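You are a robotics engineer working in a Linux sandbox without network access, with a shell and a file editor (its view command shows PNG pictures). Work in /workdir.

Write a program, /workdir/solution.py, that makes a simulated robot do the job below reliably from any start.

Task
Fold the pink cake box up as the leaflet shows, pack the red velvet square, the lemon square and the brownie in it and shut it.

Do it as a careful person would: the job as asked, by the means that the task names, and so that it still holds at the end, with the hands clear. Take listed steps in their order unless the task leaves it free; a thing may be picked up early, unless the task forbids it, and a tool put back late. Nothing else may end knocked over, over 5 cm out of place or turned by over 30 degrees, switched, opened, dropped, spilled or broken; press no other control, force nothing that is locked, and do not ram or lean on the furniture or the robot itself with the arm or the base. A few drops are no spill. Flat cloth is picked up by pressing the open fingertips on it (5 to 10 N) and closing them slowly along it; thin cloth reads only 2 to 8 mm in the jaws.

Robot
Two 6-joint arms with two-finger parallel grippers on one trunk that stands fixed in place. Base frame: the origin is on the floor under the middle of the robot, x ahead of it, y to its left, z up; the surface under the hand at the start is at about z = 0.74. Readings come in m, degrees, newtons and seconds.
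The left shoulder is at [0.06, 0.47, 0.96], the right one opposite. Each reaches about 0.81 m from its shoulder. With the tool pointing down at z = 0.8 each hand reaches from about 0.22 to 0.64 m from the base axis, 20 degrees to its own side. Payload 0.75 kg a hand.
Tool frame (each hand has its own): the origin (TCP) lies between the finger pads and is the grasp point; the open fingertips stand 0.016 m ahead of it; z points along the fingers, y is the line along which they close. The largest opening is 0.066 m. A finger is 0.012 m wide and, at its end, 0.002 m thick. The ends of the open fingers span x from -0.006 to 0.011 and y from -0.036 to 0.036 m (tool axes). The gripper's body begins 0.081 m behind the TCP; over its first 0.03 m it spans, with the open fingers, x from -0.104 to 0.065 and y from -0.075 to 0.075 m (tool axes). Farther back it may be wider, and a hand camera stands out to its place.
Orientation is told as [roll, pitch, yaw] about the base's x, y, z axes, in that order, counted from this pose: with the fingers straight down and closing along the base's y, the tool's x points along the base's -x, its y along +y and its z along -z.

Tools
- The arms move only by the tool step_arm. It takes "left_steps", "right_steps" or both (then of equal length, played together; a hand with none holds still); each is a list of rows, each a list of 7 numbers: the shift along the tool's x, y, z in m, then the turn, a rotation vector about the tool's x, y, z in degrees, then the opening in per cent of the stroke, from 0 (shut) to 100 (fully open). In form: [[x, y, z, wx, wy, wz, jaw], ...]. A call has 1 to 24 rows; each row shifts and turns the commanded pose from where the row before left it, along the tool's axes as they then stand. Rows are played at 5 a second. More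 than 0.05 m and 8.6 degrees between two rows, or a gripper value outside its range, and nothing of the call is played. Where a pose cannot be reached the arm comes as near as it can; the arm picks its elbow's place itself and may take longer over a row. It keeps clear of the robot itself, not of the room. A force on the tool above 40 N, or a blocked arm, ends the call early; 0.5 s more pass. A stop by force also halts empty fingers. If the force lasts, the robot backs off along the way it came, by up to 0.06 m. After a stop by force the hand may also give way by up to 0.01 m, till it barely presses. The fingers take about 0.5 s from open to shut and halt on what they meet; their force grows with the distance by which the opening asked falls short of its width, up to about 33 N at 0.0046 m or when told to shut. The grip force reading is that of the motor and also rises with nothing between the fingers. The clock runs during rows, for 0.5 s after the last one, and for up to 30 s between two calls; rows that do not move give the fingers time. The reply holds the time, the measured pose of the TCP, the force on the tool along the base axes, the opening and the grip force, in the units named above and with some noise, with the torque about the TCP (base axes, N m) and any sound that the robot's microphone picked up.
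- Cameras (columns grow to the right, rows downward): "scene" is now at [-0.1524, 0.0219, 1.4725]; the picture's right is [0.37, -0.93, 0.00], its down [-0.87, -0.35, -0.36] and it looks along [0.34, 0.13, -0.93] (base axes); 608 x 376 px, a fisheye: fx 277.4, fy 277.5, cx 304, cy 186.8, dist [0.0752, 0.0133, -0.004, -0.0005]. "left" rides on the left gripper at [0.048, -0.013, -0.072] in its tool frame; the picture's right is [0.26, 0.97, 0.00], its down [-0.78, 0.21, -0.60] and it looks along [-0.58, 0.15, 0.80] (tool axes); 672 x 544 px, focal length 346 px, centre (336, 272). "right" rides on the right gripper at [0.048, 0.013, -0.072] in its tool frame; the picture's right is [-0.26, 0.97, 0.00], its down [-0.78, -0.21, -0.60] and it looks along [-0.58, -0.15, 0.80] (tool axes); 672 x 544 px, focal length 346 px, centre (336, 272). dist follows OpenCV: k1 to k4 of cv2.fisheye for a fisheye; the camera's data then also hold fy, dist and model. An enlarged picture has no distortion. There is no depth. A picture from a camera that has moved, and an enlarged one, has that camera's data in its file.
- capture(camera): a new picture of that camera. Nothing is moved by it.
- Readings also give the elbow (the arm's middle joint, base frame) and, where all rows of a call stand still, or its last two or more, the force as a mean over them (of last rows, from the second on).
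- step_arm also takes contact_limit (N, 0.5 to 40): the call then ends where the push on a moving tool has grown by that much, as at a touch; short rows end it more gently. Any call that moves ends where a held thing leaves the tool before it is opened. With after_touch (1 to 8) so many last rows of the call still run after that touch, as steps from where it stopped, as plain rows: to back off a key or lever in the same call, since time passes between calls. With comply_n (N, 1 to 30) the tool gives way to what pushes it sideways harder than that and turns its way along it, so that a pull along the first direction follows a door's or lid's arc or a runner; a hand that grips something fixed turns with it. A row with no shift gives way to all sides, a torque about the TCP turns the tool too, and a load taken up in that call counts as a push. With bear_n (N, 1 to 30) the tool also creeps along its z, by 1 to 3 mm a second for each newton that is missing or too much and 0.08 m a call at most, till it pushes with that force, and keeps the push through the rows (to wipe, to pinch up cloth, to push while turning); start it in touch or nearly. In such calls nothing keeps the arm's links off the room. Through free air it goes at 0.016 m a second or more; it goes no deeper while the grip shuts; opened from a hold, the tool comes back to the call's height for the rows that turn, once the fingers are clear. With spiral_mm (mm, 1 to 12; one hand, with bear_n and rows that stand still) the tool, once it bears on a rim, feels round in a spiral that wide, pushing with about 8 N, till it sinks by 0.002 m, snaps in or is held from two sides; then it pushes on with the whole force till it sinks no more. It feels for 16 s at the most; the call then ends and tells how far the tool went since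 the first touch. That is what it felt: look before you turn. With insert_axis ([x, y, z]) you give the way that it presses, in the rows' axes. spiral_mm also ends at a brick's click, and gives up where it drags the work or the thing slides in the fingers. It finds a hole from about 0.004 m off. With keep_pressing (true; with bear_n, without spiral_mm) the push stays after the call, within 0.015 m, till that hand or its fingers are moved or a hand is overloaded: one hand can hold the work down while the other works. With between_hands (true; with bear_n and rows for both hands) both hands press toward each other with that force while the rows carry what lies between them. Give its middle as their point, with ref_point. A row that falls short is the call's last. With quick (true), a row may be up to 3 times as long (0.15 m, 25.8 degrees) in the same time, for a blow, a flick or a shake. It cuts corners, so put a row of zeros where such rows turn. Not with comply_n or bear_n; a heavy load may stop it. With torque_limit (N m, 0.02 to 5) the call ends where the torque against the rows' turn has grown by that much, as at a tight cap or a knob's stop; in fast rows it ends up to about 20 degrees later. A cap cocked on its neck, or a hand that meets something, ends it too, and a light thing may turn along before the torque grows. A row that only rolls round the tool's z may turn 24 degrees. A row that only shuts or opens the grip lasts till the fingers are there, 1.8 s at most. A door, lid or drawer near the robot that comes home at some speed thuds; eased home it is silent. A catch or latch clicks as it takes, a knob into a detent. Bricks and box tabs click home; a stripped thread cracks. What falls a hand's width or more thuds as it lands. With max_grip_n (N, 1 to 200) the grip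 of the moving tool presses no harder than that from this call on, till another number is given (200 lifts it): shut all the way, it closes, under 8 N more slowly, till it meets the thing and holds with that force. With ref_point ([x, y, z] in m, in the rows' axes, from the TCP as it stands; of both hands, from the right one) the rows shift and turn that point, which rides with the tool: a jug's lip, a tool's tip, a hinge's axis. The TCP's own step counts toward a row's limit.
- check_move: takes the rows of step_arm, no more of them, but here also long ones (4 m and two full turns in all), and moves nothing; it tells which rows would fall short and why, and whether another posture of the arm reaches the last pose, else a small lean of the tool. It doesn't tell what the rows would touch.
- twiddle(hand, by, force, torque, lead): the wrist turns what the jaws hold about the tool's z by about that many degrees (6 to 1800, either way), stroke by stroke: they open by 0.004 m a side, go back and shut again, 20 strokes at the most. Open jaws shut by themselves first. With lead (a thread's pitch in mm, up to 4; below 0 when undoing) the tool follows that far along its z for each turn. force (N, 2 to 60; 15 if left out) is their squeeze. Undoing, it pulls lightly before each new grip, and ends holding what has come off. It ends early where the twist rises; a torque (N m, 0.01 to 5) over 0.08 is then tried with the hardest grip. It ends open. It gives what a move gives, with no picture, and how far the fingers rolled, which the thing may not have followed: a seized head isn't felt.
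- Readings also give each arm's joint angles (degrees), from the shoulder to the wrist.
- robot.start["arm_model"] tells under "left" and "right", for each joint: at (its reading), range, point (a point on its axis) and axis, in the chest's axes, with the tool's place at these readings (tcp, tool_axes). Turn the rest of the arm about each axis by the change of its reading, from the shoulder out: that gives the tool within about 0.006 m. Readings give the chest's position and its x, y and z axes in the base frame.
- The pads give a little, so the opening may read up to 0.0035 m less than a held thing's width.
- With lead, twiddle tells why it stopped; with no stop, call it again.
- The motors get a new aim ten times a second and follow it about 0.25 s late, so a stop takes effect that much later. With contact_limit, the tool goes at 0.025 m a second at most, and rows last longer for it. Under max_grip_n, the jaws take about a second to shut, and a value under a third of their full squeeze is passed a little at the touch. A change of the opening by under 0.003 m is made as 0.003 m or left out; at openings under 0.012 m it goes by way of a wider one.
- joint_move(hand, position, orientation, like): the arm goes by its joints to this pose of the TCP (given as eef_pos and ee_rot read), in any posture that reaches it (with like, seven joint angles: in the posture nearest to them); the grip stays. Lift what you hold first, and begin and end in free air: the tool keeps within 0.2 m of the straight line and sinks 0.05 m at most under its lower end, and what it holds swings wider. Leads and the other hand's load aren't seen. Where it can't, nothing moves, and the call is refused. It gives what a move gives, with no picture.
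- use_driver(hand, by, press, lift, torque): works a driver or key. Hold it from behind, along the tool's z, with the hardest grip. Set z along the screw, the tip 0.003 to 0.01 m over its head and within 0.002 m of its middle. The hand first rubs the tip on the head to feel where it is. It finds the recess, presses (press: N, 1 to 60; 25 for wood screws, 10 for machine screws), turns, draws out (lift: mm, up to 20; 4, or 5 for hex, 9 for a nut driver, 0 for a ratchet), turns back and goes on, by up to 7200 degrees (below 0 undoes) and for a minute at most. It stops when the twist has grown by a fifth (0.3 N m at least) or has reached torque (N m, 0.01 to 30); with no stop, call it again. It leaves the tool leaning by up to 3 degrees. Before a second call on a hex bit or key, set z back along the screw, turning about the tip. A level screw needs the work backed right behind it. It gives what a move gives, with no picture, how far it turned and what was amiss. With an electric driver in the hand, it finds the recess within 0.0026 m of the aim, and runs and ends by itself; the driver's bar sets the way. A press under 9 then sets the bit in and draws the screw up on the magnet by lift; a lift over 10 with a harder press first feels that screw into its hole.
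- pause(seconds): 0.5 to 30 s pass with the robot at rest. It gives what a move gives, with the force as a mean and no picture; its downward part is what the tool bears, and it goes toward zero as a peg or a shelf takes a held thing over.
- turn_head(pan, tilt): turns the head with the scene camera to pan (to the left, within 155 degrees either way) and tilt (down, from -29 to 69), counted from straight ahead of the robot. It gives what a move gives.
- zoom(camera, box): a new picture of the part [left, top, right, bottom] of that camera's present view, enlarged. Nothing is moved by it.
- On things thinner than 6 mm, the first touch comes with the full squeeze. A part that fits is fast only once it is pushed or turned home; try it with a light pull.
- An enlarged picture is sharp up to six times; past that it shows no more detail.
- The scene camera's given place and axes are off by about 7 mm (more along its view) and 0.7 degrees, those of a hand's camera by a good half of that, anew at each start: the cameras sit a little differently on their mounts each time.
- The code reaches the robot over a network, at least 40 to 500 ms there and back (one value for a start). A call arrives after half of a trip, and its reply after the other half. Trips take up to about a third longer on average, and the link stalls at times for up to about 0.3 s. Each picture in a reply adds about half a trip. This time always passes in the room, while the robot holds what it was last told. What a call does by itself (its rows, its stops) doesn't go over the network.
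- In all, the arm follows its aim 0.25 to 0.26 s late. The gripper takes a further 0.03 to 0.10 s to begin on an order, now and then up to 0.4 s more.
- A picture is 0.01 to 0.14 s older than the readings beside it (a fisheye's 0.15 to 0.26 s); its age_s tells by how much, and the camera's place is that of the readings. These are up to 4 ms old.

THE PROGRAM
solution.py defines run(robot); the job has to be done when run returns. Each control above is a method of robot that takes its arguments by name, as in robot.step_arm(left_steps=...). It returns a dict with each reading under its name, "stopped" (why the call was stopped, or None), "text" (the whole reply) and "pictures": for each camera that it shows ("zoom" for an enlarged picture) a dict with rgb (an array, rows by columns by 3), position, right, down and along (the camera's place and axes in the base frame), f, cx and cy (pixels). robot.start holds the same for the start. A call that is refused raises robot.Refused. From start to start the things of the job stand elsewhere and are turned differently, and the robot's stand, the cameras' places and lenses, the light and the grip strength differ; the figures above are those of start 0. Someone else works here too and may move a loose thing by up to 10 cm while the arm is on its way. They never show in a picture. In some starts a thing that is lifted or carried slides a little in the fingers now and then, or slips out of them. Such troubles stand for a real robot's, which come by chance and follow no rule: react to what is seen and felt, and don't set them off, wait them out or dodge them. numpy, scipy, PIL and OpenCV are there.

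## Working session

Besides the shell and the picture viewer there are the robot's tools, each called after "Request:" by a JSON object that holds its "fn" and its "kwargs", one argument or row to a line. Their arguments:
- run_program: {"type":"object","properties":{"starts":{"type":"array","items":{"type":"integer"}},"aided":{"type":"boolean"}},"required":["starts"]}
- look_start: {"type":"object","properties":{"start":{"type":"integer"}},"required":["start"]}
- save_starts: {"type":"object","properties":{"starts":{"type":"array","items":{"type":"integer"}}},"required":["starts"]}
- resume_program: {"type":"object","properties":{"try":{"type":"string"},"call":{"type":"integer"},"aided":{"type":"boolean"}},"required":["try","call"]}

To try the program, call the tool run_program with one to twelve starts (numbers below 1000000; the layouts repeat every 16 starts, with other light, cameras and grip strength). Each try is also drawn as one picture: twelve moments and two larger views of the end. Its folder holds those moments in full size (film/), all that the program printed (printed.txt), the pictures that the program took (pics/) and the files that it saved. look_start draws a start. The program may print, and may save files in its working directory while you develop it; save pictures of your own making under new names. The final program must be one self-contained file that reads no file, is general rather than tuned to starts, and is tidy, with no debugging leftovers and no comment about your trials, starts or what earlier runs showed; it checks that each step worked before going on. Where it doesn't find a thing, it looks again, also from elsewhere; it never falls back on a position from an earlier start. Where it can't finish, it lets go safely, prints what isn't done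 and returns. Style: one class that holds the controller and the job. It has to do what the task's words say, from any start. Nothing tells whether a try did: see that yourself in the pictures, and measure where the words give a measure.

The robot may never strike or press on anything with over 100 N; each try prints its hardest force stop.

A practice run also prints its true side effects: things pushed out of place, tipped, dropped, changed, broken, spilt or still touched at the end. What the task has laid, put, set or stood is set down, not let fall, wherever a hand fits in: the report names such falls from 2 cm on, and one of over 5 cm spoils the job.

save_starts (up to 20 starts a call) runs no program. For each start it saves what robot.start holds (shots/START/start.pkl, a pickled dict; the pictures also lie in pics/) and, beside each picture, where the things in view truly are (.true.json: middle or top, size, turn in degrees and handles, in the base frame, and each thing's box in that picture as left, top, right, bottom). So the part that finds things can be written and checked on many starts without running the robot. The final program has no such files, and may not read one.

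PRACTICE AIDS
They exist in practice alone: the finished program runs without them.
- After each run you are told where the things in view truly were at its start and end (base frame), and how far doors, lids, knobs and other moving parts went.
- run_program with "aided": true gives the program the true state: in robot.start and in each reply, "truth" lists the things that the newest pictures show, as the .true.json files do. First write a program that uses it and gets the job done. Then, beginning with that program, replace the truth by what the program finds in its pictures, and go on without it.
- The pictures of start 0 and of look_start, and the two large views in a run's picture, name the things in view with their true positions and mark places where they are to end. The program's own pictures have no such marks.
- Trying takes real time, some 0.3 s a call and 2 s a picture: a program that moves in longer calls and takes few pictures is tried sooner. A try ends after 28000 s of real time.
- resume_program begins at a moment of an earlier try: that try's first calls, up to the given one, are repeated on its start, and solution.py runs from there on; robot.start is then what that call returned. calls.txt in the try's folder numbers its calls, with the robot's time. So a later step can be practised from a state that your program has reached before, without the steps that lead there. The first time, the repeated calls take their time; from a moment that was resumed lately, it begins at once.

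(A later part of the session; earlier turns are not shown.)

```bash
cd /workdir; cat src/p1_head.py src/p2_arm.py
```

```text
"""Fold a roll-end cake box from its flat blank, pack three cake squares in it and shut it.

Frames. The base frame is in metres. The box frame is in millimetres: its origin is under the
middle of the box's floor, u points toward the lid, v to the left and z up. Hand motions are
written for the left hand in the box frame and are mirrored in v for the right hand.
A hinge angle is 0 when flat and 90 when its panel stands as in the finished box.
"""
from collections import namedtuple
from types import SimpleNamespace

import cv2
import numpy as np
from scipy.spatial.transform import Rotation

BOTH = ('left', 'right')
SIDE = {'left': 1, 'right': -1}
OTHER = {'left': 'right', 'right': 'left'}
U, V, UP = np.eye(3)
ZERO = np.zeros(3)

TABLE = 0.74                            # m
CARD = 2.8                              # mm, thickness of the board
WORK_PLACE = np.array([0.37, 0., 0.])   # x, y (m) and heading (rad) at which the box is folded
T1=52; GD=10
EAR_IN = 42                             # degrees; from there on the side wall pushes an ear home
CAKE_SIDE = 46.                         # mm

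STROKE = 66.                            # mm, widest opening of the jaws
TIP = np.array([0.0022, 0., 0.016])     # middle of the fingertips' ends, from the TCP
POINT_DOWN = np.diag([-1., 1., -1.])    # tool axes at roll = pitch = yaw = 0
JOINTS = [0, 1, 3, 4, 5, 6]             # those of the seven readings that move
STIFFNESS = np.array([70., 200., 260., 12., 40., 10.])              # N m / rad
FRICTION = np.radians([0.14, 0.9, 0.37, 0.14, 0.2, 0.15])           # lag of each joint
SAG = np.radians([0, 2.66, 1.45, 4.5, 2.6, 0])                      # for a metre of the weight's lever
# Spread of an arm's unknowns: joint offsets, tip offset, base offset, bending under its weight.
ARM_SPREAD = np.r_[np.radians([1, 1, 1, 2, 2, 3]), [0.003] * 3, [0.001] * 3, np.radians([1, 2, 5, 5])]

# Where the hands' cameras view the flat blank from: u, v, z (mm), roll, pitch and spin (degrees).
SURVEY = [(-30, 130, 120, -10, 10, 0), (-30, 140, 80, -15, 20, -55), (0, 130, 100, -35, 15, -30),
          (20, 120, 90, -45, 0, 0), (-30, 110, 90, -40, -10, 30), (-50, 120, 110, -20, 0, 60),
          (-60, 120, 70, -10, 10, 20), (-60, 120, 100, -30, -15, -40)]

# A waypoint: middle of the fingertips (mm), tool axes, opening (mm), force (N) and moment (N m).
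Way = namedtuple('Way', 'p R jaw force moment', defaults=(0., ZERO, ZERO))
Panel = namedtuple('Panel', 'parent pivot axis shape')
Camera = namedtuple('Camera', 'p R f centre')


class Trouble(Exception):
    """A step can't go on as planned."""


def sind(a):
    return np.sin(np.radians(a))


def cosd(a):
    return np.cos(np.radians(a))


def unit(v):
    return np.asarray(v, float) / np.linalg.norm(v)


def expm(w):
    return cv2.Rodrigues(np.asarray(w, float))[0]


def logm(R):
    return Rotation.from_matrix(R).as_rotvec()


def turn(axis, degrees):
    return expm(np.asarray(axis) * np.radians(degrees))


def nearest_rotation(M):
    u, _, vt = np.linalg.svd(M)
    return u @ vt


def from_rpy(angles):
    return Rotation.from_euler('xyz', angles, degrees=True).as_matrix() @ POINT_DOWN


def to_rpy(R):
    return Rotation.from_matrix(R @ POINT_DOWN).as_euler('xyz', degrees=True)


def frame(z, y):
    """Tool axes with the fingers along z, closing as nearly as may be along y."""
    z = unit(z)
    y = unit(y - z * np.dot(y, z))
    return np.column_stack([np.cross(y, z), y, z])


def leaning(du, dv, x=None, y=None):
    """Tool axes with the wrist leaning off the vertical by du and dv degrees, and one more axis given."""
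    tilt = np.hypot(du, dv) + 1e-9
    z = -np.array([du * sind(tilt) / tilt, dv * sind(tilt) / tilt, cosd(tilt)])
    return frame(z, np.cross(z, x) if y is None else y)


def pinhole(picture):
    axes = nearest_rotation(np.column_stack([picture['right'], picture['down'], picture['along']]))
    return Camera(np.array(picture['position']), axes, picture['f'], np.array([picture['cx'], picture['cy']]))


def rays(cam, uv):
    return np.dstack([(uv - cam.centre) / cam.f, np.ones(uv.shape[:2])]) @ cam.R.T


def project(cam, X):
    """Pixels of the points X in a pinhole camera."""
    Y = (X - cam.p) @ cam.R
    return cam.centre + cam.f * Y[..., :2] / np.maximum(Y[..., 2:], 1e-3)


def sample(image, uv):
    uv = (uv - .5).astype('f4')
    return cv2.remap(image, uv[..., 0], uv[..., 1], cv2.INTER_LINEAR, borderMode=cv2.BORDER_REPLICATE)


def blur(image, sigma):
    return cv2.GaussianBlur(np.asarray(image, 'f4'), (0, 0), sigma)


def disc(size):
    return cv2.getStructuringElement(cv2.MORPH_ELLIPSE, (size, size))


def arc(u, v, radius, angles):
    return [(u + radius * cosd(a), v + radius * sind(a)) for a in angles]


def blank_panels():
    """The panels of the flat blank, each after the one it hangs on."""
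    def whole(half):
        return half + [(u, -v) for u, v in half[::-1] if v]

    panels = {
        'base': (None, (0, 0), V, whole([(-44, 108), (44, 108)])),
        'front': ('base', (-44, 0), V, whole(arc(-102, 0, 11, range(0, 91, 30)) + [(-102, 105), (-44, 105)])),
        'back': ('base', (44, 0), -V, whole([(44, 105), (102, 105)])),
        'lid': ('back', (102, 0), -V, whole([(102, 97.2), (186.2, 97.2)])),
        'flap': ('lid', (186.2, 0), -V, whole([(186.2, 92)] + arc(216.3, 70.5, 21.5, range(90, -1, -18))))}
    ear = [(47.2, 105), (47.2, 140.5), (50.8, 144), (84.3, 144), (99.3, 119), (99.3, 105)]
    wing = [(104.6, 97.2), (105.7, 106), (109.3, 115), (122.3, 131), (141, 145), (162.8, 145), (178.8, 97.2)]
    for side, g in SIDE.items():
        for name, parent, shape in [
                ('front ear', 'front', [(-u, v) for u, v in ear[::-1]]),
                ('back ear', 'back', ear),
                ('wing', 'lid', wing),
                ('outer', 'base', [(-45.3, 108), (-45.3, 166), (45.3, 166), (45.3, 108)]),
                ('top', side + ' outer', [(-41.6, 166), (-41.6, 173), (41.6, 173), (41.6, 166)]),
                ('inner', side + ' top', [(-41.6, 173), (-38.6, 227.6), (38.6, 227.6), (41.6, 173)])]:
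            panels[f'{side} {name}'] = (parent, (0, g * shape[0][1]), g * U, [(u, g * v) for u, v in shape][::g])
    return {name: Panel(parent, np.array([*pivot, CARD / 2]), axis, np.array(shape, float))
            for name, (parent, pivot, axis, shape) in panels.items()}


PANELS = blank_panels()
HINGES = list(PANELS)[1:]


def panel_poses(angles):
    """For each panel the rotation and shift that take it from the flat blank to the box frame."""
    poses = {'base': (np.eye(3), ZERO)}
    for name in HINGES:
        panel = PANELS[name]
        R, t = poses[panel.parent]
        Q = turn(panel.axis, angles.get(name, 0))
        poses[name] = (R @ Q, t + R @ (panel.pivot - Q @ panel.pivot))
    return poses


def side_point(outer, top, inner, r, gap=0.):
    """The point on the left inner wall's lower face that lies r mm from its crease, and the wall's normal."""
    R, t = panel_poses({'left outer': outer, 'left top': top, 'left inner': inner})['left inner']
    return R @ [0, 173 + r, -gap] + t, R[:, 2]


def blank_map():
    """A map of the flat blank, two cells a millimetre, that holds each panel's number plus one."""
    cells = np.zeros((1000, 1000), 'u1')
    for k, panel in enumerate(PANELS.values()):
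        cv2.fillPoly(cells, [np.int32((panel.shape[:, ::-1] * 2 + 499.5) * 16)], k + 1, shift=4)
    return cells


BLANK_MAP = blank_map()


def panel_at(P):
    cell = np.clip(P[..., :2] * 2 + 500, 0, 999).astype(int)
    return BLANK_MAP[cell[..., 0], cell[..., 1]].astype(int) - 1


def cut_edges():
    """Points along the blank's cut edges, with their outward normals, lengths and panels."""
    rows = []
    for k, panel in enumerate(PANELS.values()):
        for a, b in zip(panel.shape, np.roll(panel.shape, -1, 0)):
            length = np.linalg.norm(b - a)
            count = int(length / 4) + 1
            normal = np.array([a[1] - b[1], b[0] - a[0]]) / length
            for j in range(count):
                p = a + (b - a) * (j + .5) / count
                if panel_at(p + normal) < 0:
                    rows.append([*p, CARD / 2, *normal, 0, length / count, k])
    rows = np.array(rows)
    return SimpleNamespace(p=rows[:, :3], normal=rows[:, 3:6], length=rows[:, 6], panel=rows[:, 7].astype(int))


CUTS = cut_edges()


def draw_card(cam, angles, shape):
    """The box at half the picture's size: 1 on its pink faces, 0 beside it and on its cut edges."""
    poses = panel_poses(angles).values()
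    image = np.zeros(np.multiply(shape, 4), 'u1')
    for (R, t), panel in zip(poses, PANELS.values()):
        flat = panel.shape @ R.T[:2] + t
        uv = project(cam, np.vstack([flat, flat + CARD * R[:, 2]]))
        cv2.fillConvexPoly(image, cv2.convexHull(np.int32((uv * 2 - .5) * 16)), 255, shift=4)
    image = cv2.resize(image, shape[::-1], interpolation=cv2.INTER_AREA).astype('f4') / 255
    R, t = map(np.array, zip(*poses))
    X = np.einsum('nij,nj->ni', R[CUTS.panel], CUTS.p) + t[CUTS.panel]
    distance = np.linalg.norm(cam.p - X, axis=1)
    ray = (cam.p - X) / distance[:, None]
    facing = np.einsum('nij,nj,ni->n', R[CUTS.panel], CUTS.normal, ray)
    area = facing * CUTS.length * CARD * (cam.f / distance / 2) ** 2
    X, ray, area = X[area > 0], ray[area > 0], area[area > 0]
    start, way = (X - t[:, None]) @ R, ray @ R
    reach = (CARD / 2 - start[..., 2]) / (way[..., 2] + 1e-9)
    hidden = ((reach > 1) & (panel_at(start + reach[..., None] * way) == np.arange(len(R))[:, None])).any(0)
    cell, part = np.divmod(np.clip(project(cam, X[~hidden]) / 2 - .5, 0, np.subtract(shape[::-1], 2)), 1)
    for corner in ((0, 0), (0, 1), (1, 0), (1, 1)):
        col, row = (cell.astype(int) + corner).T
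        np.subtract.at(image, (row, col), area[~hidden] * np.abs(1 - part - corner).prod(1))
    return image


def halved(image):
    return cv2.resize(np.float32(image), (image.shape[1] // 2, image.shape[0] // 2), interpolation=cv2.INTER_AREA)


def pinkness(rgb):
    """At half size: how pink each pixel is, whatever its shade, and where no black arm is in the way."""
    smooth = blur(rgb, .8)
    r, g, b = smooth.transpose(2, 0, 1)
    excess = (r - g * np.percentile((r / (g + 1))[g > 50], 30)) * (b > .55 * g)
    level = np.percentile(excess, 95)
    around = np.maximum(cv2.dilate(excess, disc(5)), cv2.morphologyEx(excess, cv2.MORPH_CLOSE, disc(11)))
    pink = np.clip((excess / np.maximum(around, .45 * level) - .15) / .7, 0, 1)
    black = cv2.morphologyEx(np.uint8(smooth.max(2) < .42 * np.median(r)), cv2.MORPH_OPEN, disc(11))
    return halved(pink), 1 - halved(cv2.dilate(black, disc(13)))


def table_grid(spacing, height=0.):
    """Points of the base frame, so many mm apart and above the table, over the part that the job uses."""
    x, y = np.mgrid[160:700:spacing, -520:460:spacing]
    return np.dstack([x, y, np.full(x.shape, height)]) / 1000 + UP * TABLE


def descend(model, view, x, prior, spread, steps, blurs):
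    """Gauss-Newton, from coarse to fine, on the difference between model(x) and the view's pinkness."""
    for sigma in blurs:
        def residuals(x):
            return blur((model(x) - view.pink) * view.weight, sigma)[::2, ::2].ravel()

        r, h = residuals(x), steps * sigma / 1.5
        J = np.array([residuals(x + e * h) - r for e in np.eye(len(x))]).T / h
        used = np.abs(J).sum(1) > 1e-5
        J = J[used]
        for k in range(3):
            r = (residuals(x) if k else r)[used]
            weighted = J.T * (6 / sigma / (1 + (r / .4) ** 2))
            x = x - np.linalg.solve(weighted @ J + np.diag(spread ** -2.), weighted @ r + (x - prior) / spread ** 2)
    return x


def fit_edges(guess, X, along, out, contrast, reaches, spread):
    """Move a camera until the edge points X fall on the steps that contrast() finds across them."""
    def moved(x):
        return guess._replace(p=guess.p + x[:3], R=expm(x[3:]) @ guess.R)

    x, stay, index = np.zeros(6), np.diag(np.array(spread) ** -2.), np.arange(len(X))
    for reach in reaches:
        cam = moved(x)
        uv = project(cam, X)
        normal = (project(cam, X + along * 1e-4) - uv)[:, ::-1] * [-1, 1]
        normal /= np.linalg.norm(normal, axis=1, keepdims=True) + 1e-12
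        normal *= np.sign(((project(cam, X + out * 1e-3) - uv) * normal).sum(1, keepdims=True))
        offsets = np.arange(-reach - 1, reach + 1.1, .5)
        steps = contrast(uv[:, None] + normal[:, None] * offsets[:, None])
        offsets = offsets[2:-2]
        k = np.clip((steps * np.exp(-.5 * (offsets / reach) ** 2)).argmax(1), 1, len(offsets) - 2)
        before, peak, after = (steps[index, k + j] for j in (-1, 0, 1))
        shift = offsets[k] + np.clip(.25 * (before - after) / np.minimum(before - 2 * peak + after, -1e-3), -.5, .5)
        found = (peak > 15) & ((X - cam.p) @ cam.R[:, 2] > .03)
        J = np.column_stack([((project(moved(x + e * 1e-5), X) - uv) * normal).sum(1) / 1e-5 for e in np.eye(6)])
        dx, scale = np.zeros(6), max(reach / 5, .6)
        for _ in range(6):
            weighted = J.T * (found / (scale ** 2 + (shift - J @ dx) ** 2))
            dx = np.linalg.solve(weighted @ J + stay, weighted @ shift - stay @ x)
        x = x + dx
    return SimpleNamespace(cam=moved(x), found=found.sum(), matched=(found & (np.abs(shift - J @ dx) < 1.5)).sum(),
                           covariance=2 * np.linalg.inv(weighted @ J + stay))


def touching(p, R, toward, jaw=0., force=ZERO):
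    """The waypoint that puts at p that corner of the fingertips which is foremost along `toward`."""
    corner = np.clip(8 * R.T @ unit(toward), -1, 1) * [4.9, 2.2 + jaw / 2, 0]
    return Way(np.asarray(p, float) - R @ corner, R, jaw, np.asarray(force, float))


def drawn_back(way, distance):
    """The same waypoint, unloaded and that far back along the fingers."""
    return Way(way.p - way.R[:, 2] * distance, way.R, way.jaw)


class CakeBoxJob:
    """The controller of both arms, their eyes and the job itself."""

    def __init__(self, robot):
        self.robot = robot
        self.reply = robot.start
        self.clicks = 0
        self.box = WORK_PLACE.copy()
        self.angle = dict.fromkeys(HINGES, 0.)
        self.expected = {}
        self.locked = set()
        self.packed = {}
        self.head = SimpleNamespace(fisheye=None, error=np.zeros(6), backdrop=None)
        self.arm = {}
        chest = np.array(robot.start['chest position'])
        for hand in BOTH:
            model = robot.start['arm_model'][hand]
            arm = self.arm[hand] = SimpleNamespace(
                q0=np.radians(model['at'])[JOINTS], limits=np.radians(model['range'])[JOINTS],
                points=np.array(model['point'])[JOINTS] + chest,
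                axes=np.array([unit(model['axis'][i]) for i in JOINTS]),
                tcp=np.array(model['tcp']) + chest, tool=nearest_rotation(np.array(model['tool_axes']).T),
                errors=np.zeros(len(ARM_SPREAD)), lead={1: FRICTION, -1: -FRICTION}, camera=None, jaw=STROKE)
            self.take_over(hand)

    # ------------------------------------------------------------------ kinematics

    def nominal(self, hand, q):
        """The TCP, the tool axes and the joints' points and axes as the robot itself reckons them."""
        arm = self.arm[hand]
        R, t = np.eye(3), ZERO
        points, axes = np.empty((2, 6, 3))
        for i in range(6):
            points[i], axes[i] = R @ arm.points[i] + t, R @ arm.axes[i]
            R = R @ expm(arm.axes[i] * (q[i] - arm.q0[i]))
            t = points[i] - R @ arm.points[i]
        return R @ arm.tcp + t, R @ arm.tool, points, axes

    def levers(self, hand, q):
        """The lever that the arm's weight has about each joint."""
        p, R, points, axes = self.nominal(hand, q)
        reach = np.array([points[4]] * 3 + [p - .09 * R[:, 2]] * 3) - points
        return axes[:, 0] * reach[:, 1] - axes[:, 1] * reach[:, 0]

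    def actual(self, hand, q, errors=None):
        """Like nominal, but for the fingertips and with the arm's measured errors."""
        e = self.arm[hand].errors if errors is None else errors
        p, R, points, axes = self.nominal(hand, q + e[:6] + np.r_[0, e[12:16], 0] * self.levers(hand, q))
        return p + R @ (e[6:9] + TIP) + e[9:12], R, points, axes

    def sag(self, hand, q):
        """How far each joint hangs off its command."""
        return -SAG * self.levers(hand, q)

    def inverse(self, hand, p, R, q):
        """The joints near q that put the fingertips at p, R, and by how much they miss it."""
        low, high = self.arm[hand].limits.T
        for _ in range(40):
            t, Q, points, axes = self.actual(hand, q)
            miss = np.r_[p - t, .2 * logm(R @ Q.T)]
            if np.linalg.norm(miss) < 3e-5:
                break
            J = np.vstack([np.cross(axes, t - points).T, .2 * axes.T])
            dq = np.linalg.solve(J.T @ J + 2e-5 * np.eye(6), J.T @ miss)
            q = np.clip(q + dq * min(1, .3 / np.abs(dq).max()), low + .04, high - .04)
        return q, np.linalg.norm(miss)

    def posture(self, hand, p, R):
        """The joints for a pose, with the forearm twisted least."""
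        found = [self.inverse(hand, p, R, np.r_[np.radians([45, 10, 85, 0, 60]), roll]) for roll in (-2, 0, 2)]
        q, miss = min(found, key=lambda f: f[1] + 1e-4 * abs(f[0][3]))
        if miss > .003:
            raise Trouble('a pose is out of reach')
        return q

    def joints(self, hand):
        """The joint readings, sharpened by the finer reading of the tool's pose."""
        q = np.radians(self.reply[hand + '_joint angles'])[JOINTS]
        p, R, points, axes = self.nominal(hand, q)
        J = np.vstack([5 * np.cross(axes, p - points).T, axes.T])
        miss = np.r_[5 * (self.reply[hand + '_eef_pos'] - p), logm(from_rpy(self.reply[hand + '_ee_rot']) @ R.T)]
        return q + np.linalg.solve(J.T @ J + np.eye(6), J.T @ miss)

    def box_frame(self, box=None):
        x, y, heading = self.box if box is None else box
        return np.array([x, y, TABLE]), expm(UP * heading)

    def to_base(self, hand, way, box=None):
        origin, axes = self.box_frame(box)
        mirror = np.diag([1., SIDE[hand], 1.])
        axes = axes @ mirror
        return Way(origin + axes @ way.p / 1000, axes @ way.R @ mirror, way.jaw,
                   axes @ way.force, axes @ way.moment * SIDE[hand])

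    def to_box(self, hand, q):
        origin, axes = self.box_frame()
        mirror = np.diag([1., SIDE[hand], 1.])
        p, R = self.actual(hand, q)[:2]
        return Way(mirror @ axes.T @ (p - origin) * 1000, mirror @ axes.T @ R @ mirror, self.arm[hand].jaw)

    def aim(self, hand):
        """The waypoint at which the hand was last told to be, without its load."""
        return self.to_box(hand, self.arm[hand].q)

    def reached(self, hand):
        """The waypoint at which the hand really is."""
        return self.to_box(hand, self.joints(hand))

    def opening(self, hand):
        return self.reply[hand + '_opening'] * 1000

    # ------------------------------------------------------------------ motion

    def take_over(self, hand):
        """Start afresh from where the arm stands."""
        arm = self.arm[hand]
        arm.q = self.joints(hand)
        arm.command = self.nominal(hand, arm.q + (arm.lead[1] + arm.lead[-1]) / 2 - self.sag(hand, arm.q))[:2]
        arm.load, arm.sense = np.zeros((2, 6))

    def anchor(self, hand):
        """Make the robot's commanded pose the very one on record here."""
        arm = self.arm[hand]
        p, R = arm.command
        self.reply = self.robot.joint_move(hand=hand, position=p.tolist(), orientation=to_rpy(R).tolist(),
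                                           like=np.degrees(np.insert(arm.q, 2, 0)).tolist())

    def rows(self, hand, path):
        """Rows for step_arm that lead by the joints' sag, their friction and the wanted load."""
        arm = self.arm[hand]
        rows = []
        for q, jaw, load in path:
            arm.sense = np.where(np.abs(q - arm.q) > np.radians(.03), np.sign(q - arm.q), arm.sense)
            arm.q, arm.jaw, arm.load = q, jaw, load
            tip, _, points, axes = self.actual(hand, q)
            push = (np.cross(axes, tip - points) @ load[:3] + axes @ load[3:]) / STIFFNESS
            lead = (arm.lead[1] * (1 + arm.sense) + arm.lead[-1] * (1 - arm.sense)) / 2
            p, R = self.nominal(hand, q + push + lead - self.sag(hand, q))[:2]
            at, C = arm.command
            shift, spin = C.T @ (p - at), logm(C.T @ R)
            share = 1 / max(1, np.linalg.norm(shift) / .0495, np.linalg.norm(spin) / .149)
            row = np.round(np.r_[shift * share, np.degrees(spin * share), np.clip(jaw / STROKE, 0, 1) * 100], 5)
            arm.command = (at + C @ row[:3], C @ expm(np.radians(row[3:6])))
            rows.append(row.tolist())
        return rows

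    def play(self, paths, hold=0, **options):
        """Play joint paths together. A stop by force is Trouble; a lost grip only ends the paths."""
        count = max(map(len, paths.values())) + hold
        rows = {hand: self.rows(hand, path + path[-1:] * (count - len(path))) for hand, path in paths.items()}
        for k in range(0, count, 24):
            self.reply = self.robot.step_arm(**{hand + '_steps': r[k:k + 24] for hand, r in rows.items()}, **options)
            self.clicks += 'click' in (self.reply.get('heard') or '')
            why = self.reply['stopped']
            if why:
                for hand in BOTH:
                    self.take_over(hand)
                    self.arm[hand].jaw = rows[hand][k][6] / 100 * STROKE if hand in rows else self.arm[hand].jaw
                for hand in BOTH:
                    self.anchor(hand)
                if 'left the tool' not in why:
                    raise Trouble('the arm was stopped: ' + why)
                return

    def line(self, hand, goals, step, ang, start=None):
        """A joint path along straight lines through waypoints in the base frame."""
        arm = self.arm[hand]
        q, jaw, load = start or (arm.q, arm.jaw, arm.load)
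        p, R = self.actual(hand, q)[:2]
        path = []
        for goal in goals:
            spin, end = logm(R.T @ goal.R), np.r_[goal.force, goal.moment]
            count = int(max(np.linalg.norm(goal.p - p) * 1000 / step, np.degrees(np.linalg.norm(spin)) / ang) - .01) + 1
            for k in np.arange(1, count + 1) / count:
                q, miss = self.inverse(hand, p + (goal.p - p) * k, R @ expm(spin * k), q)
                if miss > .003:
                    raise Trouble('a path is out of reach')
                path.append((q, jaw + (goal.jaw - jaw) * k, load + (end - load) * k))
            p, R, jaw, load = goal.p, goal.R, goal.jaw, end
        return path

    @staticmethod
    def each(hands, plan):
        """Pairs of a hand and its plan; the plan is the same for all, or a function of the hand."""
        return [(hand, plan(hand) if callable(plan) else plan) for hand in BOTH if hand in hands]

    def go(self, hands, ways, step=25, ang=5, hold=0, **options):
        """Move along straight lines, by at most step mm and ang degrees a row, then hold for some rows."""
        self.play({hand: self.line(hand, [self.to_base(hand, way) for way in plan], step, ang)
                   for hand, plan in self.each(hands, ways)}, hold, **options)

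    def fly(self, hands, way, height, box=None):
        """Rise to that height, cross over while the hand turns by its joints, and come down on the waypoint."""
        paths = {}
        for hand, plan in self.each(hands, way):
            arm = self.arm[hand]
            arm.lead = {1: FRICTION, -1: -FRICTION}
            goal = self.to_base(hand, plan, box)
            here, R = self.actual(hand, arm.q)[:2]
            start, end = (np.r_[p[:2], max(p[2], TABLE + height / 1000)] for p in (here, goal.p))
            path = self.line(hand, [Way(start, R, arm.jaw)], 40, 8)
            q0, q1 = path[-1][0], self.posture(hand, end, goal.R)
            count = int(max(np.abs(q1 - q0).max() / .11, np.linalg.norm(end - start) / .035, 2)) + 1
            for k in np.arange(1, count + 1) / count:
                q = q0 + (q1 - q0) * k
                q = self.inverse(hand, start + (end - start) * k, self.actual(hand, q)[1], q)[0]
                path.append((q, goal.jaw, np.zeros(6)))
            paths[hand] = path + self.line(hand, [goal], 30, 8, path[-1])
        self.play(paths, 1)

    def settle(self, hands, within=1.2, rounds=4):
        """In free air, correct each joint's lead until the fingertips stand within so many mm of their aim."""
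        for _ in range(rounds):
            paths = {}
            for hand, arm in self.each(hands, self.arm.get):
                q = self.joints(hand)
                if np.linalg.norm(self.to_box(hand, q).p - self.aim(hand).p) < within:
                    continue
                lag = arm.q - q
                off = np.abs(lag) > np.radians([.04, .04, .06, .12, .12, .3])
                for sense in (1, -1):
                    arm.lead[sense] = arm.lead[sense] + .8 * np.clip(lag, -.01, .01) * (arm.sense == sense) * off
                arm.sense = np.where(off, np.sign(lag), arm.sense)
                paths[hand] = [(arm.q, arm.jaw, arm.load)]
            if not paths:
                return
            self.play(paths, 1)

    def set_jaws(self, hands, jaw, hold, **options):
        """Take the load off where the hands stand, and open or shut them."""
        self.go(hands, lambda hand: [self.aim(hand)._replace(jaw=jaw)], hold=hold, **options)

    def let_go(self, hands, jaw, distance):
        self.set_jaws(hands, jaw, 2)
        self.go(hands, lambda hand: [drawn_back(self.aim(hand), distance)])

    def rise(self, hands, height):
        self.go(hands, lambda hand: [self.aim(hand)._replace(p=self.aim(hand).p + UP * height)], step=10)

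    def rest(self, hands=BOTH):
        """Take the hands to the sides, out of the head camera's way."""
        self.fly(hands, lambda hand: Way(np.array([-40., 370, 160]), leaning(0, 5, x=-U), self.arm[hand].jaw),
                 100, WORK_PLACE)

    def back_off(self):
        """Free the hands that are at work from whatever they hold or touch."""
        hands = [hand for hand in BOTH if abs(self.aim(hand).p[1]) < 330]
        if hands:
            self.go(hands, lambda hand: [self.aim(hand)._replace(jaw=min(self.opening(hand) + 22, STROKE))], hold=4)
            self.go(hands, lambda hand: [drawn_back(self.aim(hand), 50)], step=10)
```

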